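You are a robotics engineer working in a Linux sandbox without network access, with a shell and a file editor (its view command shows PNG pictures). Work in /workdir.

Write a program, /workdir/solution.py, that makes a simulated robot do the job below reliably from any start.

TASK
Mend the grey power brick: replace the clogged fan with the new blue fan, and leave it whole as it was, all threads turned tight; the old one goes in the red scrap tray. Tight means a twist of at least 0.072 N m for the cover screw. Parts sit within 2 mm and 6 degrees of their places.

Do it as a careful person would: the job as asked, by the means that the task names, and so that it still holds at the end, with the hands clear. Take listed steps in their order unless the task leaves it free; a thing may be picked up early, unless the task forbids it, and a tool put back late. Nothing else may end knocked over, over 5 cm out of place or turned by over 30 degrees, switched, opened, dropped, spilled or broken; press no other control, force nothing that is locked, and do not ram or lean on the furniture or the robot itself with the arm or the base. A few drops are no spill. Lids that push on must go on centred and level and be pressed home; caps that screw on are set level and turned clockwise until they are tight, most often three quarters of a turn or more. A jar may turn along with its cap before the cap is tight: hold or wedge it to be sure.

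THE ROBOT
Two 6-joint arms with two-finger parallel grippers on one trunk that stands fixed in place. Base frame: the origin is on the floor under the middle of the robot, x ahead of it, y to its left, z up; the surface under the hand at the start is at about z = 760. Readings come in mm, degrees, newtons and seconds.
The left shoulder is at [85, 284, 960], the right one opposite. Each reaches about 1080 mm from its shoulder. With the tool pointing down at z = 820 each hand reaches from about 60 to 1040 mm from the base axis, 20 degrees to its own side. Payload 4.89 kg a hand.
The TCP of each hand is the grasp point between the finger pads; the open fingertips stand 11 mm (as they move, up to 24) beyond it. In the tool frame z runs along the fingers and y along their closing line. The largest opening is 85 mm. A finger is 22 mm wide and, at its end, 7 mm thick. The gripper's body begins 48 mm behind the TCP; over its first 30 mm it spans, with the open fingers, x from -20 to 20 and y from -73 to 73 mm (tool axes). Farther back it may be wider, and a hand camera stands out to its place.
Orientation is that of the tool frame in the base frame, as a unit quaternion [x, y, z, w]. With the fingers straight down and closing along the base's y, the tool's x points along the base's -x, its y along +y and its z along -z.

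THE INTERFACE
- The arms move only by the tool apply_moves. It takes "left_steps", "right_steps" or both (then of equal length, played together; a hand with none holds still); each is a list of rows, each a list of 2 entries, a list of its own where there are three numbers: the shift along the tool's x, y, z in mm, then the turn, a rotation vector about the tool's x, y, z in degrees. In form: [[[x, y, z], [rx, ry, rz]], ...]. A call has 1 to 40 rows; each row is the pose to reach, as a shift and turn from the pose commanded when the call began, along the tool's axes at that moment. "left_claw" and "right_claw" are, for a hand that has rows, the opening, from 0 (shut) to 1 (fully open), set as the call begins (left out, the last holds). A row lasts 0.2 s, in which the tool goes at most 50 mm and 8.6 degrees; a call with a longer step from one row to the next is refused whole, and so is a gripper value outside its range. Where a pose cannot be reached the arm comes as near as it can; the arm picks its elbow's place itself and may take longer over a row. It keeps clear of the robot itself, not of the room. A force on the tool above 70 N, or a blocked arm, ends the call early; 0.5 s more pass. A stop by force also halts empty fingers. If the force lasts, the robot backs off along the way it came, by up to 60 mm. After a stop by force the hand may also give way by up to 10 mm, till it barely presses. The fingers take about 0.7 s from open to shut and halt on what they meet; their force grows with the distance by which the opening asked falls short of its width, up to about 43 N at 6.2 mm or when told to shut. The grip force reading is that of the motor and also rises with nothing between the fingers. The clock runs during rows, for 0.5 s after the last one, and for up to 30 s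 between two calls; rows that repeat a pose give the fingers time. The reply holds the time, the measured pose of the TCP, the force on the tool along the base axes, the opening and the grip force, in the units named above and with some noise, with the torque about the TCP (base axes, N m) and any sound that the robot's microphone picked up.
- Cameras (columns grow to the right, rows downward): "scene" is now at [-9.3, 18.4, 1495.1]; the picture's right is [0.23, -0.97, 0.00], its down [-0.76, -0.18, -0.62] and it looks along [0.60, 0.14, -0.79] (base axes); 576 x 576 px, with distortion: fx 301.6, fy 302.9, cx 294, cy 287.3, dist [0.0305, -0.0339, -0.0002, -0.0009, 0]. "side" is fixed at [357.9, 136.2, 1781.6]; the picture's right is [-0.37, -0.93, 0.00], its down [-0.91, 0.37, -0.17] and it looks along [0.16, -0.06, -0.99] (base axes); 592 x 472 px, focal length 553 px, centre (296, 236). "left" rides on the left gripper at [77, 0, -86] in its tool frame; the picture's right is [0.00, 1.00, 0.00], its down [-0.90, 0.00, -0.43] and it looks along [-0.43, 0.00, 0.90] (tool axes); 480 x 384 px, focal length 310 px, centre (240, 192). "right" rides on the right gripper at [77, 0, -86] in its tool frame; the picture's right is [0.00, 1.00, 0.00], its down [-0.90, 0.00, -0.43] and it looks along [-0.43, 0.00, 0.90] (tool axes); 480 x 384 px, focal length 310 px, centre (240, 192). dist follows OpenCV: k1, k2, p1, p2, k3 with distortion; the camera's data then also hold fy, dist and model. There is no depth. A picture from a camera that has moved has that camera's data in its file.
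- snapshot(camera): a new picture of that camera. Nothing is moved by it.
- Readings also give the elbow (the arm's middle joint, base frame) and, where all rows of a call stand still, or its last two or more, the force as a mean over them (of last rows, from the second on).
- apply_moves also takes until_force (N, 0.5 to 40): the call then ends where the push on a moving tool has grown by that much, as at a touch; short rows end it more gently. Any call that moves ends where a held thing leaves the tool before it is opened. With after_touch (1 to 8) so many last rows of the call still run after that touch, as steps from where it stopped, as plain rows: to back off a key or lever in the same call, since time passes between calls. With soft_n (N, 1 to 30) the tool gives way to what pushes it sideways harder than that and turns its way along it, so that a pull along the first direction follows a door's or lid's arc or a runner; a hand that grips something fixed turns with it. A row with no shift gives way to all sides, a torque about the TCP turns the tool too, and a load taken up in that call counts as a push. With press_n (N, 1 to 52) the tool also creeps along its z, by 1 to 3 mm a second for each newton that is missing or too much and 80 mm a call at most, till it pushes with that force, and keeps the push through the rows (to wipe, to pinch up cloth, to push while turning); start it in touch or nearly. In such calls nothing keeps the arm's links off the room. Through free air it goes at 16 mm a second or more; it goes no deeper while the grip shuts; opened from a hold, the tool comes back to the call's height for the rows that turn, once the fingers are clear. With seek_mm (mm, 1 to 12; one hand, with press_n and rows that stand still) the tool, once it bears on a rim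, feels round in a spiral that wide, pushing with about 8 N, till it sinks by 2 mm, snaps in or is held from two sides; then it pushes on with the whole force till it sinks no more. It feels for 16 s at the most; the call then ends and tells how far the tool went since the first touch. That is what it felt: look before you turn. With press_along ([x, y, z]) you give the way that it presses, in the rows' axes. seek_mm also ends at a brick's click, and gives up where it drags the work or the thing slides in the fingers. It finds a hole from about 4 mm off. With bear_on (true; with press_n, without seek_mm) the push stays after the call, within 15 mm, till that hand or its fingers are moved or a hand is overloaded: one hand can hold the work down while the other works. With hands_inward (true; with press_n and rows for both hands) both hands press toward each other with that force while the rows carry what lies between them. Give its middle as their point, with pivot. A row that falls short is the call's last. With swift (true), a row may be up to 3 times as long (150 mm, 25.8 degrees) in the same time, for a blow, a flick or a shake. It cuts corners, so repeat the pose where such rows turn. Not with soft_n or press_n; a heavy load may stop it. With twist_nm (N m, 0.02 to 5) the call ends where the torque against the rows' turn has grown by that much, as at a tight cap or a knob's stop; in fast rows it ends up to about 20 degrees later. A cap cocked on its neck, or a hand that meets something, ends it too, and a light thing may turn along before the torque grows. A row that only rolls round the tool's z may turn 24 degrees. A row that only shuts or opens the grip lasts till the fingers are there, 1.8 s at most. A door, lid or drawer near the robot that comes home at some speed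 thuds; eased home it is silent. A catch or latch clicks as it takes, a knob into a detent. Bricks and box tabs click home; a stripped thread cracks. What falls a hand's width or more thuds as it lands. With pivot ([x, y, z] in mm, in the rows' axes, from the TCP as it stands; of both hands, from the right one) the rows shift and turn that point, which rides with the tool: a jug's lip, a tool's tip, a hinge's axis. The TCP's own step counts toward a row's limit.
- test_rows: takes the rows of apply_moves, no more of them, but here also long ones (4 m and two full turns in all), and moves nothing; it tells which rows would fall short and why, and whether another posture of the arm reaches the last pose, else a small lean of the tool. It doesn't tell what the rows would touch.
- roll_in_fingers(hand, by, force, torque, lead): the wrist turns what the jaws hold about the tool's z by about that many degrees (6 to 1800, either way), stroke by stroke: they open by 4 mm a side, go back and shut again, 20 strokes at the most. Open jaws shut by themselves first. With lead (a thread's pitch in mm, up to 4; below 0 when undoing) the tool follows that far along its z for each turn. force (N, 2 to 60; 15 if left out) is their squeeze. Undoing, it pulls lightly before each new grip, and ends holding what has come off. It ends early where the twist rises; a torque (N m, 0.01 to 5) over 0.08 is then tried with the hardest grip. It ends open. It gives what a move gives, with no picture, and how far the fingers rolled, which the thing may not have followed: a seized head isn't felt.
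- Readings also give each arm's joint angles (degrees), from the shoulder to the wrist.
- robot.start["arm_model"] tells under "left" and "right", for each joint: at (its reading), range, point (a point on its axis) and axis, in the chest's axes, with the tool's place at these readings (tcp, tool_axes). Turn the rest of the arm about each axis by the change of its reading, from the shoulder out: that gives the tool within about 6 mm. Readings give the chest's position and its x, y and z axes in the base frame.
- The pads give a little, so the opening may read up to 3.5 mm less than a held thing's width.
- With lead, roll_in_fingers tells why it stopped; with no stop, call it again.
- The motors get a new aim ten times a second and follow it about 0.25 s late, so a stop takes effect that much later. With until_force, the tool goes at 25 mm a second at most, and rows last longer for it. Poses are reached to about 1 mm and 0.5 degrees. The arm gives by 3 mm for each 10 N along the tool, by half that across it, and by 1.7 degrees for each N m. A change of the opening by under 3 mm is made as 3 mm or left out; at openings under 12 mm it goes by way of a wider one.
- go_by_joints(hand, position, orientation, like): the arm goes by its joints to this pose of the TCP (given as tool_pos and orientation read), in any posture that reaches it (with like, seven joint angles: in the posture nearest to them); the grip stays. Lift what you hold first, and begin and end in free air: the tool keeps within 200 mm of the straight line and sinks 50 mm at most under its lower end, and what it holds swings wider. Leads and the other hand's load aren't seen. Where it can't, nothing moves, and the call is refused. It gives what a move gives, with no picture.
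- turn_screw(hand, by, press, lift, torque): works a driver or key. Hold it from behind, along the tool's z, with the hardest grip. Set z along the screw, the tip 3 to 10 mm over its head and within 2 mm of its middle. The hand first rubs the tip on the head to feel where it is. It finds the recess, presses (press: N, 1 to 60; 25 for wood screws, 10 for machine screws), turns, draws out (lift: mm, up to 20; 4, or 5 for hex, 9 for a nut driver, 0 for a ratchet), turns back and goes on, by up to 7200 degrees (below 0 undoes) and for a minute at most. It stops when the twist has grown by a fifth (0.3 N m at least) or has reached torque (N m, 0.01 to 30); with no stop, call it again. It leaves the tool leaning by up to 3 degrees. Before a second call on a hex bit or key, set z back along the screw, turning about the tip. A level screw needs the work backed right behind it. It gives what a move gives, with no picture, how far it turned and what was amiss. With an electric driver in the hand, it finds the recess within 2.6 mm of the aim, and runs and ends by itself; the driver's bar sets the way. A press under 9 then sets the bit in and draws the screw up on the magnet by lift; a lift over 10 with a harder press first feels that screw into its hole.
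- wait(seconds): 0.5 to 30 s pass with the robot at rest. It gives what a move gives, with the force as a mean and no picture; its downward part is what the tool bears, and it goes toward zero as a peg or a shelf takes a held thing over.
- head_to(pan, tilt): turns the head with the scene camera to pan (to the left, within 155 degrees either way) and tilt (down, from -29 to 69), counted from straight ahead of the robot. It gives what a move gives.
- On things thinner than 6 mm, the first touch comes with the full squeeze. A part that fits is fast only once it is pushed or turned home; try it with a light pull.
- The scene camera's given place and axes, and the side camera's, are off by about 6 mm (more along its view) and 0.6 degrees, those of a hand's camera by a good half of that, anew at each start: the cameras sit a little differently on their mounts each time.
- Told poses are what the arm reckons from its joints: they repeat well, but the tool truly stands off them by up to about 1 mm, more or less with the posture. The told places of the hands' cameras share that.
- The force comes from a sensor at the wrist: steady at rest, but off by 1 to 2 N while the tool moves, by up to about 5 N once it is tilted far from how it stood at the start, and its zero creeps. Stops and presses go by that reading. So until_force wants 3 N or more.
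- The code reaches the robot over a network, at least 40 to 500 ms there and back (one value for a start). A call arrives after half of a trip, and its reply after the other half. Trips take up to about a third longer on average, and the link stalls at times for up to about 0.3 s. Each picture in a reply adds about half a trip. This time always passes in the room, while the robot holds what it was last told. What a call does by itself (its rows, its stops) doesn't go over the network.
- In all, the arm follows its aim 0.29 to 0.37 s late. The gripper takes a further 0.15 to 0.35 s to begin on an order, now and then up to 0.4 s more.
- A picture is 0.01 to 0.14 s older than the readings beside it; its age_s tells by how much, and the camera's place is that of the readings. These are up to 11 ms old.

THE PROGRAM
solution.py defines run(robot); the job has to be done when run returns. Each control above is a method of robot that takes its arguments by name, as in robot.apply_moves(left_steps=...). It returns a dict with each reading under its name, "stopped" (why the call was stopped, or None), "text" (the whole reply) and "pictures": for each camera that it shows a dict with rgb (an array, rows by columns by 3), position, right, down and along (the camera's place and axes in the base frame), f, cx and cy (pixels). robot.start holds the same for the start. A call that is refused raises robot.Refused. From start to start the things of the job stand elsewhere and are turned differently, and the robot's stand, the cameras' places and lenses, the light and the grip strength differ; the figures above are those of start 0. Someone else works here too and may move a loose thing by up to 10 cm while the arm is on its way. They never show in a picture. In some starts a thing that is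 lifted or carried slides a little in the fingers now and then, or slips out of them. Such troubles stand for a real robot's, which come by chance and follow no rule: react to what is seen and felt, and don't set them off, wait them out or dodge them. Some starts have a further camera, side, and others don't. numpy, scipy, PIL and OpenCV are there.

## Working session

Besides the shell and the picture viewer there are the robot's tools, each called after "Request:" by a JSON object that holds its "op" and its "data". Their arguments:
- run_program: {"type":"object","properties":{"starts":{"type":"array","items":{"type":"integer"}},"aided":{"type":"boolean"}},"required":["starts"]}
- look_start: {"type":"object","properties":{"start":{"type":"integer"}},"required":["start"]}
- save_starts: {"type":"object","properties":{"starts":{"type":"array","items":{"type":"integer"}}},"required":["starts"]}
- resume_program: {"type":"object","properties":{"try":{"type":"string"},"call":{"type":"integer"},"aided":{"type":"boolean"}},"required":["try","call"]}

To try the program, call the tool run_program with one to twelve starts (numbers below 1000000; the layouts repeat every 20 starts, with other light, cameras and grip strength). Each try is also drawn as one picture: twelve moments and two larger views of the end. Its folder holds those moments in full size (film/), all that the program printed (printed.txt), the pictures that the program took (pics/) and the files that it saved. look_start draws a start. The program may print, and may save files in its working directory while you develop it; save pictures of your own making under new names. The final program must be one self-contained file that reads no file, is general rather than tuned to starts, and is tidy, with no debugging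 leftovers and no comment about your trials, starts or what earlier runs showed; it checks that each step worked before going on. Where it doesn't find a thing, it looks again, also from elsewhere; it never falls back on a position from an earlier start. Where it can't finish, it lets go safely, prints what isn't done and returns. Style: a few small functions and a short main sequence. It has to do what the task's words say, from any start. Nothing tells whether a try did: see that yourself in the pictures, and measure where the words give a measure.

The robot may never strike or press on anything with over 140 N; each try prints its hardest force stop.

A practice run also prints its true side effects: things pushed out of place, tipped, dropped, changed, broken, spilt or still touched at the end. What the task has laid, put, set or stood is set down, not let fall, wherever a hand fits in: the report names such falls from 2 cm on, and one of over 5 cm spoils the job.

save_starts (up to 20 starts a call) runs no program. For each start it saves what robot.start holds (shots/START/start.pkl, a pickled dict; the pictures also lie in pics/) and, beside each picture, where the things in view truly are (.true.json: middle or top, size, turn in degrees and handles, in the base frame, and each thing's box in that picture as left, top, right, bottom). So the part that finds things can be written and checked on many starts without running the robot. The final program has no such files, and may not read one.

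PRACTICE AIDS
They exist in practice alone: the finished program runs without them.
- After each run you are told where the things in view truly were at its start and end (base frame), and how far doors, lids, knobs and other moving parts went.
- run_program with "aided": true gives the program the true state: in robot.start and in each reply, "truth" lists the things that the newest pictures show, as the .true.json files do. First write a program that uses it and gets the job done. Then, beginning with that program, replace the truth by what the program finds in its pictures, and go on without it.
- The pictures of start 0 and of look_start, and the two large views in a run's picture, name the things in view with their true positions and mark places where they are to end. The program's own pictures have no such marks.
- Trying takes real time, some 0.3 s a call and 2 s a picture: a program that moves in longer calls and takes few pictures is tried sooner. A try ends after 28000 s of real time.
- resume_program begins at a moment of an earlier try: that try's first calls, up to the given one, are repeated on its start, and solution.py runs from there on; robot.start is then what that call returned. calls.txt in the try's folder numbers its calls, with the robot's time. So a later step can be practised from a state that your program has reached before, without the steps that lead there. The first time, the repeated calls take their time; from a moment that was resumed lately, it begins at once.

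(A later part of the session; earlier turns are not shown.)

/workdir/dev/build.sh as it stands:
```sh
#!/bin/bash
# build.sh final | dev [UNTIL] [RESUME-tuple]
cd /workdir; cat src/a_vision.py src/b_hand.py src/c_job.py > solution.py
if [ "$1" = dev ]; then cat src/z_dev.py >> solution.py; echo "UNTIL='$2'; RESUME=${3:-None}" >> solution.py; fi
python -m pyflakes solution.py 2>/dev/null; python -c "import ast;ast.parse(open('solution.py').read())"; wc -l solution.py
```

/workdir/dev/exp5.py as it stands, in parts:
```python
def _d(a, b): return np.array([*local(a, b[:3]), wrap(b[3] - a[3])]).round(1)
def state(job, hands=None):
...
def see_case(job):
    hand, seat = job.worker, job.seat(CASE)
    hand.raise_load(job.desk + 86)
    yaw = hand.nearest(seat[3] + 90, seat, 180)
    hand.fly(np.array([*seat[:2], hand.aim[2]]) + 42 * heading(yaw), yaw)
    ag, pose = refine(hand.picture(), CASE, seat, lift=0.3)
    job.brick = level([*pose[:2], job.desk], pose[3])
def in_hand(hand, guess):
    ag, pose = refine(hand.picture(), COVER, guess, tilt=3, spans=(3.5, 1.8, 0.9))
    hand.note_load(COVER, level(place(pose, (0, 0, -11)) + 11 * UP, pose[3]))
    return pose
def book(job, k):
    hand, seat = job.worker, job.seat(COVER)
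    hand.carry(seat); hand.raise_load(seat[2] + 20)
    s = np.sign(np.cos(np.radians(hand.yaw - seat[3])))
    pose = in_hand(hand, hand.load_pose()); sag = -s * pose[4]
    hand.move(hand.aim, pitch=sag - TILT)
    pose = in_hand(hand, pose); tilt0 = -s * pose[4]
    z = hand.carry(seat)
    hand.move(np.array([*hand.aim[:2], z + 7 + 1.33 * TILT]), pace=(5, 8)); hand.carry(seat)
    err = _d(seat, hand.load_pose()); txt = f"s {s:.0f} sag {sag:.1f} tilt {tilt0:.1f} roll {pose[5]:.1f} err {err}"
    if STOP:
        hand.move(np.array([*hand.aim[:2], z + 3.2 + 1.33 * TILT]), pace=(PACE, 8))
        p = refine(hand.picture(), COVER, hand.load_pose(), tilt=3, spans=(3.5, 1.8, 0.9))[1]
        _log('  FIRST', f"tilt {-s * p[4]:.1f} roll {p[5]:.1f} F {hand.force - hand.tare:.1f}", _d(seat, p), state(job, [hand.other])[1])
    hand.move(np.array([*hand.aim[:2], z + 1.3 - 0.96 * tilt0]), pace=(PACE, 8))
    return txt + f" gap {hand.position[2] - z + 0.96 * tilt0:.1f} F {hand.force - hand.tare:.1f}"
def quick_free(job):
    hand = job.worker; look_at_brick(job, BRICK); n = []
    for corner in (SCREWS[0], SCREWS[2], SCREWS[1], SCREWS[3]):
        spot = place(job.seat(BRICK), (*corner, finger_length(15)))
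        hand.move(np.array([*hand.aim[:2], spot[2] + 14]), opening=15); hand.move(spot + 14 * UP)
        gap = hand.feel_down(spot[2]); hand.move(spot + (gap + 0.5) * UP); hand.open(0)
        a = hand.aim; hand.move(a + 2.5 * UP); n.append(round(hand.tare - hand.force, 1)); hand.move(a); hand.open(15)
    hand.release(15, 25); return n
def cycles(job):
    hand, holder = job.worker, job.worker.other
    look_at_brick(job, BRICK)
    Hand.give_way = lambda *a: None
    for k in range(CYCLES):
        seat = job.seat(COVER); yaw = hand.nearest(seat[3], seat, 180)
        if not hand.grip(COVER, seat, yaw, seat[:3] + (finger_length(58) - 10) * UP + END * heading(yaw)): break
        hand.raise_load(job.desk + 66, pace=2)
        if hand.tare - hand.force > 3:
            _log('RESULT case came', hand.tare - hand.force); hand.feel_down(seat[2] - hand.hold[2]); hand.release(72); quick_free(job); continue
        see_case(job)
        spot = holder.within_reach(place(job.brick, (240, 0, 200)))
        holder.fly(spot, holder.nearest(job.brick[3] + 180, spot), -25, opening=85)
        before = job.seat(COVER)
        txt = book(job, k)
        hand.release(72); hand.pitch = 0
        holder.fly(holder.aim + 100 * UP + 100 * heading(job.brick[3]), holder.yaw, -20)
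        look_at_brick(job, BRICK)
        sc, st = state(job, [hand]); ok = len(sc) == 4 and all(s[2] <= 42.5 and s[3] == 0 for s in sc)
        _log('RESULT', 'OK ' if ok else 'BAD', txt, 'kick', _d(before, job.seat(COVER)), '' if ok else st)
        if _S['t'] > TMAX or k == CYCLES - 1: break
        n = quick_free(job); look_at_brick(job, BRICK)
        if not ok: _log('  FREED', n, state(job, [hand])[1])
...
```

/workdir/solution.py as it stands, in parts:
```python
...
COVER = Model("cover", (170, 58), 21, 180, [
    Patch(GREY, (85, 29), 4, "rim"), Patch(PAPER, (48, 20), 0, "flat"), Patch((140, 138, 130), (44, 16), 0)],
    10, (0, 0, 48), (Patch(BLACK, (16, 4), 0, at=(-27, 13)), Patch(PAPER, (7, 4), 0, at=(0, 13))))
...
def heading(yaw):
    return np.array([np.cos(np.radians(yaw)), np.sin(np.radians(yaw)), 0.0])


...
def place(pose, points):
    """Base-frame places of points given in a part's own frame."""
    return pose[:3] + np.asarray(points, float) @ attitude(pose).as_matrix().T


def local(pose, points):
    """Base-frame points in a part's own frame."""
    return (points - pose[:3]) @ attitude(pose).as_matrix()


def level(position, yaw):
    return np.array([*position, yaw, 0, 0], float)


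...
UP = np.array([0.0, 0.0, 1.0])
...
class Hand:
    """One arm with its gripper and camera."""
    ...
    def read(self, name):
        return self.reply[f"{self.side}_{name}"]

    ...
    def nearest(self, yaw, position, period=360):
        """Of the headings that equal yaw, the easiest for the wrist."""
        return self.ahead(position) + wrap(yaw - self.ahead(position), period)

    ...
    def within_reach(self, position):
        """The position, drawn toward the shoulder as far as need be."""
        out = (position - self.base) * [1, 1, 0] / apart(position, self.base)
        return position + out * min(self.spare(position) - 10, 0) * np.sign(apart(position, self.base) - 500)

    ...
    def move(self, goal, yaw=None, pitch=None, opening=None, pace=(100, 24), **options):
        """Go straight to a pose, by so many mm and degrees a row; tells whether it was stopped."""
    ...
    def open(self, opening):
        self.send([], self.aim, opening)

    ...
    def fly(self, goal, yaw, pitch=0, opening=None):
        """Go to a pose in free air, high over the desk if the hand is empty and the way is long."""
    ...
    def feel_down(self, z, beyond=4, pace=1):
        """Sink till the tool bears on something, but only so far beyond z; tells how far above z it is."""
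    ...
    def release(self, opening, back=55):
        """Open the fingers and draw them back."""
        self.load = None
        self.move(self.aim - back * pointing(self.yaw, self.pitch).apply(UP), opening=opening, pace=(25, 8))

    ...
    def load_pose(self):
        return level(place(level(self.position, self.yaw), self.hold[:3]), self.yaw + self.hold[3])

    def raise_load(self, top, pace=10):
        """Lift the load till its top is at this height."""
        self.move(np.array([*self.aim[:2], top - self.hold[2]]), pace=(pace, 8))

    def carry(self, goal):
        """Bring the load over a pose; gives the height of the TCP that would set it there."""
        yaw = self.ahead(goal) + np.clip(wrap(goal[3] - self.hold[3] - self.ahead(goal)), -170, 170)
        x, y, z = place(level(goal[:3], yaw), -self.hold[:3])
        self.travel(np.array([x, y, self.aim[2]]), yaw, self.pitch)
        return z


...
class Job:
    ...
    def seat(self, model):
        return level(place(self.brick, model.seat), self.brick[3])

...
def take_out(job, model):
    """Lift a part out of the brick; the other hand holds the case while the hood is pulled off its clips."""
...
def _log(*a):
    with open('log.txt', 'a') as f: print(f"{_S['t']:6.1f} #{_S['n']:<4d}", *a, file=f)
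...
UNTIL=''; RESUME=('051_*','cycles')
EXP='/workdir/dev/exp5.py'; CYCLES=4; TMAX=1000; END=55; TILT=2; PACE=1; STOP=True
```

```bash
cd /workdir; grep -E "RESULT|FIRST|FREED|RAISED|rescue|Error" runs/053_*/log.txt | sed -E 's/ +/ /g' | cut -c1-260
```

```text
 313.0 #27 FIRST tilt 2.6 roll 0.2 F 1.1 [ 0.7 -0.6 6.1 -0.4] b 1 0 z17 y-1 t0 c 0 -1 z44 y-1 t3 (-76 -20 49 t3) (-75 20 49 t3) (76 -21 42 t0) (78 20 43 t7)
 321.6 #33 RESULT BAD s -1 sag -0.3 tilt 2.2 roll 0.2 err [-0.4 -0.4 9.2 -0.1] gap 2.7 F 3.7 kick [ 1.4 0.9 0. -0.4] b -1 -1 z17 y0 t0 c 0 0 z39 y0 t1 (-79 -26 43 t2) (-76 19 42 t0) (76 -20 42 t0) (75 19 42 t0)
 372.8 #75 FREED [-0.1, 0.0, 0.8, 0.3] b 0 -1 z17 y1 t0 c 0 -1 z40 y0 t2 (-79 -26 43 t2) (-76 19 42 t0) (75 -21 42 t0) (75 19 42 t0)
 403.2 #98 FIRST tilt 2.3 roll -0.8 F -0.7 [ 0.6 0.4 5.4 -0.2] b 0 -1 z17 y-1 t0 c 0 0 z43 y-1 t3 (-79 -25 50 t5) (-76 19 48 t3) (75 -20 42 t0) (75 19 42 t0)
 411.4 #104 RESULT BAD s -1 sag 1.2 tilt 1.6 roll -0.9 err [ 0.2 0.5 9.2 -0.2] gap 2.9 F 3.2 kick [-0.1 0.3 0. -0.5] b 0 -1 z17 y0 t0 c 0 0 z39 y0 t1 (-79 -26 43 t2) (-76 19 42 t0) (76 -20 42 t0) (75 20 42 t0)
 462.1 #146 FREED [-0.5, -0.3, 0.6, 0.3] b 0 0 z17 y0 t0 c 0 0 z40 y1 t2 (-79 -26 43 t2) (-76 20 42 t0) (76 -21 42 t0) (75 20 42 t0)
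 492.4 #169 FIRST tilt 1.5 roll -0.9 F 1.1 [ 0.6 0. 6.5 -0.1] b -1 -1 z17 y0 t0 c 0 0 z45 y0 t2 (-79 -25 49 t2) (-77 20 48 t2) (83 -24 43 t7) (76 19 44 t2)
 500.5 #175 RESULT BAD s -1 sag 0.7 tilt 1.9 roll -1.2 err [-0.6 -0.3 9.6 0.2] gap 3.1 F 2.9 kick [0.4 0.2 0. 0.1] b -1 -1 z17 y0 t0 c -1 -1 z40 y0 t4 (-80 -25 43 t3) (-77 20 42 t0) (81 -23 43 t9) (75 19 42 t0)
 550.6 #217 FREED [0.2, 1.0, 0.3, 0.2] b -1 -2 z17 y-1 t0 c -1 -2 z40 y0 t4 (-80 -26 43 t4) (-76 19 42 t0) (81 -23 43 t5) (75 19 42 t0)
 581.4 #240 FIRST tilt 1.8 roll -2.4 F 0.0 [0.8 0.8 6.2 0.2] b 0 0 z17 y0 t0 c 0 0 z44 y0 t3 (-79 -25 49 t5) (-75 19 47 t3) (82 -22 43 t5) (76 20 42 t1)
 589.8 #246 RESULT BAD s -1 sag -0.6 tilt 2.1 roll -3.0 err [0.5 0.2 9.5 0.2] gap 3.2 F 2.2 kick [ 0.1 -0.1 0. -0.3] b 0 0 z17 y0 t0 c -1 -1 z40 y0 t4 (-81 -26 43 t4) (-77 19 42 t0) (81 -23 43 t5) (76 20 42 t1)
```

```bash
cd /workdir && python - <<'EOF'
s=open('dev/exp5.py').read()
s=s[:s.index('def book(')]+s[s.index('def quick_free('):s.index('def cycles(')]+'''
def to(hand, seat, dx, gap, tol=0.25, n=4, **kw):
    for _ in range(n):
        e = local(seat, hand.load_pose()[:3]) - (dx, 0, gap)
        if abs(e[:2]).max() < tol and abs(e[2]) < 0.35: break
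        x, y, z = place(level(place(seat, (dx, 0, gap)), hand.yaw), -hand.hold[:3])
        hand.move(np.array([x, y, z]), pace=(1, 8), **kw)
    return _d(seat, hand.load_pose())
def cycles(job):
    hand, holder = job.worker, job.worker.other
    Hand.give_way = lambda *a: None
    take_out(job, COVER)
    spot = holder.within_reach(place(job.brick, (220, 0, 200)))
    holder.fly(spot, holder.nearest(job.brick[3] + 180, spot), -25, opening=85)
    for k, d in enumerate(DS):
        see_case(job); seat = job.seat(COVER)
        hand.carry(seat); hand.raise_load(seat[2] + 16)
        pose = in_hand(hand, hand.load_pose()); hand.carry(level(place(seat, (d, 0, 0)), seat[3]))
        hand.raise_load(seat[2] + 7)
        to(hand, seat, d, 7)
        e = to(hand, seat, d, 3.5, n=1)
        _log('RESULT d', d, 'tilts', pose[4:].round(1), 'LAND', e, f"F {hand.force - hand.tare:.1f}", state(job, [holder])[1])
        e = to(hand, seat, 0, 3.5, n=3)
        _log('RESULT      SLID', e, f"F {hand.force - hand.tare:.1f}", state(job, [holder])[1])
        hand.move(hand.aim - 4 * UP, pace=(0.5, 8), until_force=4)
        _log('RESULT      DOWN', _d(seat, hand.load_pose()), f"F {hand.force - hand.tare:.1f}", state(job, [holder])[1])
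        hand.raise_load(job.desk + 66, pace=2)
        if hand.tare - hand.force > 3:
            _log('RESULT case came', hand.tare - hand.force); hand.feel_down(seat[2] - hand.hold[2]); hand.release(72)
            holder.fly(holder.aim + 100 * UP + 100 * heading(job.brick[3]), holder.yaw, -20); quick_free(job); take_out(job, COVER); holder.fly(spot, holder.yaw, -25)
STEPS = [survey, make_room, get_bearings, undo_screws, cycles]
'''
open('dev/exp6.py','w').write(s)
EOF
dev/build.sh dev "" "('051_*','cycles')" && echo "EXP='/workdir/dev/exp6.py'; DS=[3.5,-3,2.6,-2.3,2.0,-1.7,1.4]" >> solution.py
```

```text
1220 solution.py
```

Request:
{"op": "resume_program", "data": {"try": "051_start14", "call": 132, "aided": true}}

```text
start 14: the program ran to its end; ended at 483 s after 138 calls; force stops 1, the hardest at 71 N; side effects: none; picture: runs/054_start14/film.png
truly, at the start (base frame, mm): grey power brick middle [706.0, 53.0, 777.0], turned -138.0 degrees; new blue fan middle [579.0, -47.0, 765.0], turned 113.0 degrees; brick cover middle [706.0, 53.0, 797.0], turned -138.0 degrees; cover screw middle [750.0, 118.0, 799.0], turned -138.0 degrees; cover screw middle [776.0, 88.0, 799.0], turned -138.0 degrees; cover screw middle [636.0, 18.0, 799.0], turned -138.0 degrees; cover screw middle [662.0, -12.0, 799.0], turned -138.0 degrees; scrap top [438.0, -80.0, 764.0], turned 125.0 degrees; cleaning cloth middle [623.0, -343.0, 761.0], its own corners [[611.0, -229.0, 761.0], [513.0, -352.0, 761.0], [633.0, -453.0, 761.0], [732.0, -330.0, 761.0]], 100% lying open; cross screwdriver middle [623.0, 115.0, 775.0], turned -149.0 degrees; laptop power button middle [796.0, -161.0, 769.0], slid to -0.0 (shut 0.0, open 2.0); red scrap tray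 middle [438.0, -80.0, 771.0], turned 125.0 degrees; pen middle [718.0, -435.0, 765.0], turned -127.0 degrees; laptop lid middle [948.0, -237.0, 881.0], turned to 108.1 degrees (shut 0.0, open 125.0); stapler arm middle [819.0, -454.0, 801.0], turned to -0.0 degrees (shut 0.0, open 9.0); stapler middle [820.0, -453.0, 776.0], turned -123.0 degrees
truly, at the end (base frame, mm): grey power brick middle [717.0, 58.0, 777.0], turned -137.0 degrees; new blue fan middle [579.0, -47.0, 765.0], turned 113.0 degrees; brick cover middle [717.0, 58.0, 797.0], turned -137.0 degrees; cover screw middle [786.0, 96.0, 802.0], turned 154.0 degrees; cover screw middle [649.0, 21.0, 802.0], turned -89.0 degrees; cover screw middle [673.0, -1.0, 804.0], turned 134.0 degrees; scrap top [438.0, -80.0, 764.0], turned 125.0 degrees; cross screwdriver middle [623.0, 115.0, 775.0], turned -149.0 degrees; red scrap tray middle [438.0, -80.0, 771.0], turned 125.0 degrees; laptop power button middle [796.0, -161.0, 769.0], slid to -0.0 (shut 0.0, open 2.0); cleaning cloth middle [623.0, -343.0, 761.0], its own corners [[611.0, -229.0, 761.0], [513.0, -352.0, 761.0], [633.0, -453.0, 761.0], [732.0, -330.0, 761.0]], 100% lying open; parts dish middle [972.0, 103.0, 770.0], turned -135.0 degrees; laptop middle [956.0, -92.0, 768.0], turned 177.0 degrees; laptop lid middle [948.0, -237.0, 881.0], turned to 108.1 degrees (shut 0.0, open 125.0)
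truly, parts that move: laptop power button slides from 0 (shut) to 2 (open) mm: -0 at the start, -0 to -0 on the way, -0 at the end; laptop lid turns from 0 (shut) to 125 (open) degrees: 108.1 at the start, 108.1 to 108.1 on the way, 108.1 at the end; stapler arm turns from 0 (shut) to 9 (open) degrees: -0 at the start, -0 to -0 on the way, -0 at the end
resume (0.30000000000001137, '/workdir/runs/051_start14/log.txt')
FAILED in cycles 477.3 Slipped(array([717.7 ,  61.45, 806.43, 223.33,   0.  ,   0.  ]))
```

```bash
cd /workdir; grep -E "RESULT|FIRST|FREED|RAISED|rescue|Error" runs/054_*/log.txt | sed -E 's/ +/ /g; s/RESULT //' | cut -c1-260
```

```text
 308.8 #21 d 3.5 tilts [0.4 0.1] LAND [3.6 0. 3.6 0.1] F -0.2 b 0 0 z17 y0 t0 c 3 -1 z41 y0 t0 (-72 21 43 t0) (79 -21 43 t0) (79 19 43 t0)
 313.0 #25 SLID [-0.2 0. 2.8 0.2] F -2.8 b -11 -1 z51 y0 t24 c -3 -1 z69 y0 t24 (-70 19 105 t24) (69 -20 42 t24) (69 19 43 t24)
 315.4 #27 DOWN [-0.3 0.2 -0. 0.6] F 1.6 b -12 -1 z48 y0 t22 c -3 0 z66 y0 t22 (-73 19 99 t22) (68 -20 42 t22) (68 20 42 t22)
 318.4 #28 case came 6.2
 477.3 #134 carry (left [718.27 60.75 807.82 223.22 0. 0. ]) RAISED Slipped(array([717.7 , 61.45, 806.43, 223.33, 0. , 0. ]))
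```

```bash
cd /workdir; ls; ls dev src; wc -l src/*; cat dev/build.sh
```

```text
dev
pics
runs
shots
solution.py
src
start0
dev:
a.png
build.sh
cov.sh
e1.py
e2.py
e3.py
exp1.py
exp2.py
exp3.py
exp4.py
exp5.py
exp6.py
lg.sh
lib0.py
m_scene_0.png
m_scene_12.png
m_scene_18.png
m_scene_6.png
m_side_0.png
m_side_12.png
m_side_18.png
m_side_6.png
mk.py
mont.py
sum.py
summ.py
t1.py
t10.py
t11.py
t12.py
t13.py
t14.py
t15.py
t16.py
t17.py
t2.py
t3.py
t4.py
t5.py
t6.py
t7.py
t8.py
t9.py
tv.py
x_cov.py
x_hood.py
x_side.py

src:
a_vision.py
b_hand.py
c_job.py
z_dev.py
  357 src/a_vision.py
  207 src/b_hand.py
  568 src/c_job.py
   87 src/z_dev.py
 1219 total
#!/bin/bash
# build.sh final | dev [UNTIL] [RESUME-tuple]
cd /workdir; cat src/a_vision.py src/b_hand.py src/c_job.py > solution.py
if [ "$1" = dev ]; then cat src/z_dev.py >> solution.py; echo "UNTIL='$2'; RESUME=${3:-None}" >> solution.py; fi
python -m pyflakes solution.py 2>/dev/null; python -c "import ast;ast.parse(open('solution.py').read())"; wc -l solution.py
```

```bash
cd /workdir; cat src/c_job.py
```

```text
# ---------------------------------------------------------------- finding

class Job:
    """The hands and what is known of the workplace."""

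    def __init__(self, robot):
        self.robot = robot
        self.hands = left, right = Hand(robot, "left"), Hand(robot, "right")
        left.other, right.other = right, left
        self.worker = None          # the hand that does the fine work
        self.desk, self.map = DESK, None
        self.brick = self.home = None       # the pose of the brick's foot, now and at first
        self.loose = {NEW_FAN.name: None, TRAY.name: None}      # poses of what lies on the desk
        self.fallen = {}            # where parts were last known that may lie anyhow

    def seat(self, model):
        return level(place(self.brick, model.seat), self.brick[3])

    def on_desk(self, model, pose):
        return level([*pose[:2], self.desk + model.height], pose[3])

    def hand_for(self, pose):
        """The worker if it reaches the place well, else the hand that is nearer."""
        spare = {hand: hand.spare(pose[:3] + 70 * UP) for hand in self.hands}
        return self.worker if spare.get(self.worker, 0) > 20 else max(spare, key=spare.get)


def look(hand, pose, height):
    """A picture from the long side of a part, with the TCP at that height."""
    yaw = hand.nearest(pose[3] + 90, pose, 180)
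    ahead = 42 - 0.3 * (height - pose[2] - 65)
    hand.travel(hand.within_reach(np.array([*pose[:2], height]) + ahead * heading(yaw)), yaw,
                opening=85 if hand.read("opening") < 80 else None)
    return hand.picture()


def learn_mount(hand, model, top):
    """Find from several views of a part how the hand's camera sits; tells whether they agree."""
    pictures, first = [], hand.nearest(top[3], top, 90) - 90
    first -= 90 * (first > hand.ahead(top) - 90)
    for turn, offset in ((0, (25, 0, 85)), (90, (25, 0, 85)), (180, (25, 0, 85)), (270, (25, 0, 85)),
                         (180, (45, 55, 110)), (180, (-15, -55, 110)), (180, (25, 0, 160))):
        yaw = hand.ahead(top) + np.clip(first + turn - hand.ahead(top), -160, 160)
        hand.travel(hand.within_reach(place(level(top[:3], yaw), offset)), yaw)
        pictures.append(hand.picture())
    agreement, change = calibrate(pictures, model, top)
    if agreement > 0.45:
        hand.mount = hand.mount + change
    return agreement > 0.45


def locate(hand, model, guess, unsure=False):
    """The exact pose of a part that lies level within a hand's length of the guess, or None."""
    misses = 0
    for _ in range(6):
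        if unsure or misses or model is TRAY:
            score, guess = match(look(hand, guess, HIGH), model, guess, 135)
            if score < 0.42 or model is TRAY:
                return guess if score > 0.42 else None
        pose = measure(look(hand, guess, guess[2] + 65), model, guess)
        if pose is None:
            misses += 1
            if misses + unsure > 1:
                return None
            continue
        near = apart(pose, guess) < 15 and abs(wrap(pose[3] - guess[3], model.period)) < 20
        guess, unsure, misses = level([*pose[:2], guess[2]], pose[3]), False, 0
        if not hand.mount.any():
            learn_mount(hand, model, guess)
        elif near:
            return guess
    return None


def views(job):
    """Wide pictures of the desk, from ever new places."""
    start = job.robot.start
    yield start["pictures"]["scene"]
    pan, tilt = start["head pan, tilt"]
    for share, turn in ((0.35, 0), (0, 30), (-0.3, -30)):
        job.robot.head_to(pan=pan + turn, tilt=tilt)
        for hand in job.hands:
            own, other = (np.array([*start[f"{h.side}_tool_pos"][:2], HIGH]) for h in (hand, hand.other))
            spot = own + share * (other - own)
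            spot = hand.within_reach(spot + 100 * heading(hand.ahead(spot)))
            hand.travel(spot, hand.ahead(spot), opening=85)
            yield hand.picture()
            yield job.robot.snapshot(camera="scene")["pictures"]["scene"]


def search(job, model):
    """The hand that has found the part somewhere on the desk, and its pose."""
    for picture in views(job):
        for guess in likenesses(picture, model, job.on_desk(model, level([500, 0, 0], 0))):
            hand = job.hand_for(guess)
            pose = locate(hand, model, guess, unsure=True) if hand.spare(guess[:3]) > -80 else None
            if pose is not None:
                return hand, pose
    raise Trouble(f"the {model.name} is not to be seen")


def find(job, model, hand=None):
    """The hand that looks at a loose part, and its pose; it is looked for first where it was last."""
    pose = guess = job.loose.get(model.name)
    if guess is not None:
        hand = hand if hand and hand.spare(guess[:3] + 70 * UP) > 20 else job.hand_for(guess)
        pose = locate(hand, model, guess)
    if pose is None:
        hand, pose = search(job, model)
    job.loose[model.name] = pose
    job.map.mark(model, pose, bare=False)
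    return hand, pose


def look_at_brick(job, model, hand=None):
    """Measure anew where the brick stands, by its cover or by its open case."""
    pose = locate(hand or job.worker, model, job.seat(model))
    if pose is None:
        pose = search(job, model)[1]
    if apart(pose, job.brick) > 10:
        job.map.mark(BRICK, job.brick, bare=True)
    job.brick = level([*pose[:2], job.desk], job.brick[3] + wrap(pose[3] - job.brick[3], model.period))
    job.map.mark(BRICK, job.brick, bare=False)


def survey(job):
    """Find the brick, choose the hand that faces away from its fan's end and map the desk round it."""
    hand, top = search(job, BRICK)
    top = read_way_round(hand.picture(), BRICK, top)
    job.brick = job.home = level([*top[:2], job.desk], top[3])
    job.worker = job.hands[int(heading(top[3])[1] > 0)]
    hand, pictures = job.hand_for(top), []
    yaw = hand.ahead(top)
    for offset in ((0, 0), (90, 160), (-130, 160), (-130, -160), (90, -160)):
        spot = hand.within_reach(place(level([*top[:2], HIGH], yaw), (*offset, 0)))
        hand.travel(spot, hand.ahead(spot))
        pictures.append(hand.picture())
    job.map = DeskMap(pictures, job.brick[:3])


def get_bearings(job):
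    """Feel the brick's height, and set the worker's camera right for this place."""
    hand = job.worker
    for _ in range(3):
        look_at_brick(job, BRICK)
        top = job.seat(BRICK)
        hand.travel(top[:3] + 45 * UP, hand.yaw, opening=0)
        job.desk += hand.feel_down(top[2] + finger_length(0) - 2) - 2
        job.brick[2], top[2] = job.desk, job.desk + BRICK.height
        hand.release(85, 30)
        if learn_mount(hand, BRICK, top):
            return
    raise Trouble("the views of the brick do not agree")


# ---------------------------------------------------------------- carrying

CARRY = 48                  # loads are carried just high enough to clear the open brick
END_GRIP, END_LEAN = (79, 0, 26), -30       # where the second hand holds the case, and its lean


def free_spot(job, model, hands):
    """A roomy pose on the desk, near the brick but off the holding hand's way, that the hands reach."""
    points = job.map.points
    along, across, _ = np.moveaxis(local(job.brick, points), -1, 0)
    merit = -apart(points, job.brick)
    merit[(along > 0) & (along < 130 + model.size[0] / 2) & (abs(across) < 70 + model.size[0] / 2)] -= 1000
    for hand in hands:
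        merit[hand.spare(points + 90 * UP) < 35 + 4 * abs(hand.pitch)] -= 3000
    merits = {turn: merit + 12 * np.minimum(job.map.room_round(model, job.brick[3] + turn), 42) - abs(turn) / 2
              for turn in (0, 30, -30, 60, -60, 90)}
    turn = max(merits, key=lambda t: merits[t].max())
    spot = job.map.best(merits[turn])
    if job.map.room(spot).min() < model.size[1] / 2 + 10:
        raise Trouble(f"there is no room for the {model.name}")
    return job.on_desk(model, level(spot, job.brick[3] + turn))


def lift(job, hand):
    hand.raise_load(job.desk + CARRY + hand.load.height)


def put_aside(job, hand, next_hand=None):
    """Set the load down on bare desk."""
    model = hand.load
    for tries_left in (2, 1, 0):
        spot = free_spot(job, model, (hand, next_hand or hand))
        gap = hand.feel_down(hand.carry(spot), beyond=15)
        job.map.mark(model, spot, bare=False)
        if gap < 12 or not tries_left:
            break
        lift(job, hand)
    job.loose[model.name] = job.on_desk(model, hand.load_pose())
    hand.release(model.size[1] + 14)
    return True


def drag_clear(job, hand, model, pose):
    """Slide a part by its top to where the fingers get round it."""
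    room = job.map.room_round(model, pose[3])
    shift = (job.map.best(6 * np.minimum(room, 24) - apart(job.map.points, pose)) - pose[:3]) * [1, 1, 0]
    hand.travel(pose[:3] + 65 * UP, hand.nearest(pose[3] + 90, pose, 180), opening=24)
    if hand.feel_down(pose[2] + finger_length(24)) > -3:
        hand.move(hand.aim + shift, pace=(4, 8), press_n=6)
    hand.release(24, 60)
    job.loose[model.name] = job.on_desk(model, level(pose[:3] + shift, pose[3]))


def pick_up(job, model, hand, goal):
    """Lift a part off the desk, if possible so that this hand can bring it to the goal as it lies."""
    taker, pose = find(job, model, hand)
    if model in (NEW_FAN, COVER):
        pose = read_way_round(taker.picture(), model, pose)
    job.map.mark(model, pose, bare=True)
    job.map.mark(BRICK, job.brick, bare=False)

    def merit(turn):
        fingers = place(level(pose[:3], pose[3] + turn), [(0, side * (model.size[1] / 2 + 9), 0) for side in (1, -1)])
        strains = [taker.strain(end[3] + turn, end) for end in (pose, goal)]
        return strains[0] < 170, min(job.map.room(fingers).min(), 11), turn % 180 == 0, -max(strains)
    turn = max(range(0, 360, min(model.period, 180)), key=merit)
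    if merit(turn)[1] < 6:
        return drag_clear(job, taker, model, pose)
    if not taker.grip(model, pose, taker.nearest(pose[3] + turn, pose)):
        job.fallen[model.name] = job.loose.pop(model.name)
        return None
    del job.loose[model.name]
    lift(job, taker)
    return taker


def take_out(job, model):
    """Lift a part out of the brick; the other hand holds the case while the hood is pulled off its clips."""
    hand, holder = job.worker, job.worker.other
    look_at_brick(job, BRICK if model is COVER else CASE)
    seat, end = job.seat(model), place(job.brick, END_GRIP)
    if model is HOOD:
        gripped = (holder.grip(CASE, job.seat(CASE), holder.nearest(seat[3] + 180, end), end, END_LEAN)
                   and hand.grip(model, seat, hand.nearest(seat[3], seat), place(job.brick, (26, 0, 60)), -15))
    else:
        gripped = hand.grip(model, seat, hand.nearest(seat[3], seat, 180))
    try:
        if not gripped:
            job.fallen[model.name] = seat
            return None
        hand.raise_load(job.desk + CARRY + model.height + 9 * (model is HOOD), pace=2)
        if hand.tare - hand.force < 4:      # the case has not come along
            return hand
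        hand.feel_down(seat[2] - hand.hold[2])
        hand.release(model.size[1] + 14)
    finally:
        if holder.load:
            holder.release(72, 120)
    if model is COVER:
        undo_screws(job, turns=(150,))
    return None


def rescue(job, model):
    """See how a fallen part lies, and lift it unless it lies flat on the desk or in its seat."""
    last = job.fallen.pop(model.name)
    hand = job.hand_for(last)
    agreement, pose = match_askew(look(hand, last, job.desk + 150), model, job.on_desk(model, last))
    if agreement < 0.4:
        if apart(last, job.seat(model)) > 40:
            job.loose[model.name] = job.on_desk(model, last)
        return None
    if pose[2] < job.desk + model.height + 3 and abs(pose[4:]).max() < 5:
        job.loose[model.name] = job.on_desk(model, pose)
        return None
    if apart(pose, job.seat(model)) < 3:
        return None
    if hand.grip(model, pose, hand.nearest(pose[3], pose, min(model.period, 180))):
        hand.raise_load(max(job.desk + CARRY + model.height, pose[2] + 25))
        return hand
    drag_clear(job, hand, model, pose)
    job.fallen[model.name] = job.loose.pop(model.name)
    return None


def put_in_tray(job, hand):
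    """Set the load on the tray's floor and see that it lies there."""
    model, tray = hand.load, job.loose[TRAY.name]
    yaw = hand.nearest(tray[3] + 90, tray, 180) + hand.hold[3]
    if not -2.5 < hand.feel_down(hand.carry(level([*tray[:2], job.desk + 4 + model.height], yaw))) < 10:
        lift(job, hand)
        return False
    job.fallen[model.name] = pose = hand.load_pose()
    hand.release(model.size[1] + 14)
    return (abs(local(find(job, TRAY, hand)[1], pose[:3])[:2]) < (34, 22)).all()


def measure_load(hand, picture):
    """See how the load sits in the fingers; tells whether it still sits level and at its depth."""
    model, expected = hand.load, hand.load_pose()
    agreement, pose = best_of(refine(picture, model, first, tilt=3, spans=(3.5, 1.8, 0.9))
                              for first in (expected, match(picture, model, expected, 10, 8)[1]))
    if agreement > 0.45:
        hand.note_load(model, pose)
    return agreement > 0.45 and abs(pose[4:]).max() < 2.5 and abs(pose[2] - expected[2]) < 2


def put_on_seat(job, hand):
    """Set the load on its seat in the brick; it must sink all the way."""
    model, seat = hand.load, job.seat(hand.load)
    awkward = abs(wrap(hand.hold[3], 180)) > 20 or hand.strain(seat[3] - hand.hold[3], seat) > 168
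    if awkward or not measure_load(hand, hand.picture()):
        return False
    hand.carry(seat)
    picture = hand.picture()
    if model is not COVER and refine(picture, CASE, job.seat(CASE), spans=(1.8, 0.9))[0] < 0.25:
        return False
    if not measure_load(hand, picture) and model is not HOOD:
        return False
    z = hand.carry(seat)
    if not (lower_cover(hand, z) if model is COVER else work_in(hand, z)):
        lift(job, hand)
        return False
    if model is HOOD:
        hand.move(hand.aim - 2.5 * heading(seat[3]), pace=(0.8, 8))     # its clips take with its end at the fan
    job.fallen[model.name] = seat
    hand.release(model.size[1] + 14)
    return {NEW_FAN.name: fan_sits, HOOD.name: press_hood, COVER.name: cover_sits}[model.name](job)


def work_in(hand, z):
    """Feel the load into its seat; tells whether it has sunk to that height."""
    gap = hand.feel_down(z)
    for size in (0.7, 1.2, 1.7, 1.0):
        if 1.5 < gap < 9:
            hand.wiggle(size * (0.25 if hand.load is HOOD else 1), size)
            gap = hand.position[2] - z
    return abs(gap) < 2.5


def lower_cover(hand, z):
    """Bring the cover's screws to their threads; tells whether nothing was in the way."""
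    return hand.feel_down(z + 6.5, beyond=0) < 2.5


def fan_sits(job):
    seat = job.seat(NEW_FAN)
    agreement, pose = refine(look(job.worker, seat, seat[2] + 65), NEW_FAN, seat, spans=(3.5, 1.8, 0.9))
    look_at_brick(job, CASE)
    off = local(job.seat(NEW_FAN), pose[:3])
    return agreement > 0.4 and np.hypot(*off[:2]) < 2 and off[2] < 3


def cover_sits(job):
    """See whether all corners of the cover are down; if not, free its screws so that it can come off."""
    look_at_brick(job, BRICK)
    seat = job.seat(COVER)
    agreement, pose = refine(job.worker.picture(), COVER, seat, tilt=3, spans=(3.5, 1.8, 0.9))
    if agreement > 0.4 and max(place(pose, (*corner, 0))[2] for corner in SCREWS) < seat[2] + 1.5:
        return True
    undo_screws(job, turns=(150,))
    return False


def press_hood(job):
    """Press two corners of the hood with the fingertips till its clips snap."""
    hand, seat = job.worker, job.seat(HOOD)
    hand.move(seat[:3] + 40 * UP, hand.yaw - np.copysign(45, hand.yaw - hand.ahead(seat)), opening=36)
    hand.feel_down(seat[2] + finger_length(36))
    for force in (24, 33, 42, 52):
        if "snap" not in hand.heard:
            hand.send([np.zeros((2, 3))] * 8, hand.aim, press_n=force)
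    hand.release(36, 60)
    return "snap" in hand.heard


def transfer(job, model, target=None):
    """Bring a part from wherever it is to the case, the tray or else bare desk.

    It goes by way of the desk where one grip does not do, and is fetched again if it slips.
    """
    for _ in range(12):
        hand, goal, fallen = job.worker, job.seat(model), model.name in job.fallen
        try:
            if fallen:
                taker = rescue(job, model)
            else:
                loose = model.name in job.loose
                if target is TRAY:
                    hand, goal = find(job, TRAY)
                elif target is CASE and loose:
                    look_at_brick(job, CASE)
                taker = pick_up(job, model, hand, goal) if loose else take_out(job, model)
                hand.heard = ""
                if taker is hand and (put_in_tray(job, hand) if target is TRAY else put_aside(job, hand)
                                      if target is None else loose and put_on_seat(job, hand)):
                    job.fallen.pop(model.name, None)
                    return
            if taker and taker.load:
                put_aside(job, taker, hand)
        except Slipped as slip:
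            job.fallen[model.name] = slip.args[0]
    raise Trouble(f"the {model.name} could not be put in place")


def shift_brick(job, goal):
    """Move the whole brick, just off the desk."""
    for _ in range(5):
        hand = job.hand_for(job.brick)
        look_at_brick(job, BRICK, hand)
        if apart(job.brick, goal) < 7 and abs(wrap(job.brick[3] - goal[3])) < 4:
            return
        top = job.seat(BRICK)
        with suppress(Slipped):
            if hand.grip(BRICK, top, hand.nearest(top[3], top, 180)):
                job.map.mark(BRICK, job.brick, bare=True)
                hand.raise_load(top[2] + 7)
                hand.feel_down(hand.carry(job.on_desk(BRICK, goal)))
                job.brick = level([*hand.load_pose()[:2], job.desk], goal[3])
        hand.release(76, 65)
    raise Trouble("the brick could not be moved")


# ---------------------------------------------------------------- screws

PITCH = 0.7


class Screw:
    """A screw of the cover between the worker's fingertips; way is 1 to tighten it and -1 to undo it."""

    def __init__(self, job, corner, way):
        self.job, self.hand, self.corner, self.way = job, job.worker, corner, way
        self.spot = self.approach()

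    def approach(self):
        """Set the open fingertips on the cover, round the head; gives the TCP's place."""
        for _ in range(3):
            look_at_brick(self.job, BRICK)
            spot = place(self.job.seat(BRICK), (*self.corner, finger_length(15)))
            self.hand.travel(spot + 14 * UP, self.hand.ahead(spot) + 165 * self.way, opening=15)
            gap = self.hand.feel_down(spot[2])
            if -2.5 < gap < 5:
                return spot + gap * UP
            self.let_go()
        raise Trouble("the fingers do not get round a screw")

    def let_go(self):
        self.hand.release(15, 25)

    def held(self):
        return 4 < self.hand.read("opening") < 12

    def stroke(self, by, pace, gap=0.5, **options):
        """Grip the head anew, by gap over the cover, and turn it; tells whether the twist stopped it."""
        self.hand.move(self.spot + gap * UP, self.hand.ahead(self.spot) + 165 * self.way, opening=15)
        stopped = self.hand.roll(by * self.way, PITCH * by * self.way / 360, pace, **options)
        if not self.held():
            self.let_go()
            self.spot = self.approach()
        return stopped and self.held()

    def comes_up(self):
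        """Tell by a light pull whether the screw is out of its thread."""
        hand, spot = self.hand, self.hand.aim
        hand.move(spot + 2.5 * UP)
        pulling, held = hand.force, self.held()
        hand.move(spot)
        hand.open(15)
        return held and hand.force - pulling < 1.4


def undo_screw(job, corner, turns):
    """Turn a screw back by these angles, then by short strokes till it is out of its thread."""
    screw = Screw(job, corner, -1)
    for by in turns:
        screw.stroke(by, 24)
    for _ in range(14):
        if screw.comes_up():
            return screw.let_go()
        screw.stroke(150, 24)
    raise Trouble("a screw does not come undone")


def tighten_screw(job, corner):
    """Run a screw down, slowly near its seat, till it stands a good twist; then nip it up."""
    screw = Screw(job, corner, 1)
    for _ in range(4):
        screw.stroke(330, 24, gap=1.3, twist_nm=0.07)       # the thread draws the fingers down
    for _ in range(18):
        if screw.stroke(110, 3, twist_nm=0.06) and screw.stroke(25, 1, twist_nm=0.085):
            for _ in range(3):      # the pads may slip before the twist is reached
                if screw.stroke(45, 3, twist_nm=0.15):
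                    break
            return screw.let_go()
    raise Trouble("a screw does not get tight")


# ---------------------------------------------------------------- the job

def make_room(job):
    """Move the brick, as little as will do, to where both hands can work on it."""
    def spare(feet):
        def at(point):
            return feet + place(level([0, 0, 0], job.brick[3]), point)
        reaches = [job.worker.spare(at((*corner, 72))) for corner in SCREWS]
        return np.min(reaches + [job.worker.other.spare(at(END_GRIP), job.brick[3] + 180, END_LEAN)], 0)
    if spare(job.brick[:3]) < 12:
        job.map.mark(BRICK, job.brick, bare=True)
        merit = (10 * np.minimum(spare(job.map.points), 18) - apart(job.map.points, job.brick)
                 + 4 * np.minimum(job.map.room_round(BRICK, job.brick[3]), 22))
        shift_brick(job, level(job.map.best(merit), job.brick[3]))


def undo_screws(job, turns=(330,) * 5):
    for corner in SCREWS:
        undo_screw(job, corner, turns)


def open_up(job):
    transfer(job, COVER)
    transfer(job, HOOD)


def scrap_old_fan(job):
    transfer(job, OLD_FAN, TRAY)


def fit_new_fan(job):
    transfer(job, NEW_FAN, CASE)


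def close_up(job):
    transfer(job, HOOD, CASE)
    transfer(job, COVER, CASE)


def tighten_screws(job):
    for corner in SCREWS:
        tighten_screw(job, corner)


def put_brick_back(job):
    if apart(job.brick, job.home) > 15 or abs(wrap(job.brick[3] - job.home[3])) > 10:
        shift_brick(job, job.home)


def clear_hands(job):
    """Set down whatever is held, let go and rise."""
    for hand in job.hands:
        with suppress(Slipped, job.robot.Refused):
            if hand.load:
                hand.feel_down(job.desk + hand.load.height - hand.hold[2])
            if hand.aim[2] < HIGH - 20:
                hand.release(min(hand.read("opening") + 14, 85), 40)
                hand.move(hand.within_reach(np.array([*hand.aim[:2], HIGH])))


STEPS = [survey, make_room, get_bearings, undo_screws, open_up, scrap_old_fan, fit_new_fan, close_up,
         tighten_screws, put_brick_back]


def run(robot):
    job, to_do = Job(robot), list(STEPS)
    try:
        while to_do:
            to_do[0](job)
            del to_do[0]
    except (Trouble, Slipped, robot.Refused) as trouble:
        print(f"Stopped because {trouble}. Not done:", ", ".join(s.__name__.replace("_", " ") for s in to_do))
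    clear_hands(job)
```

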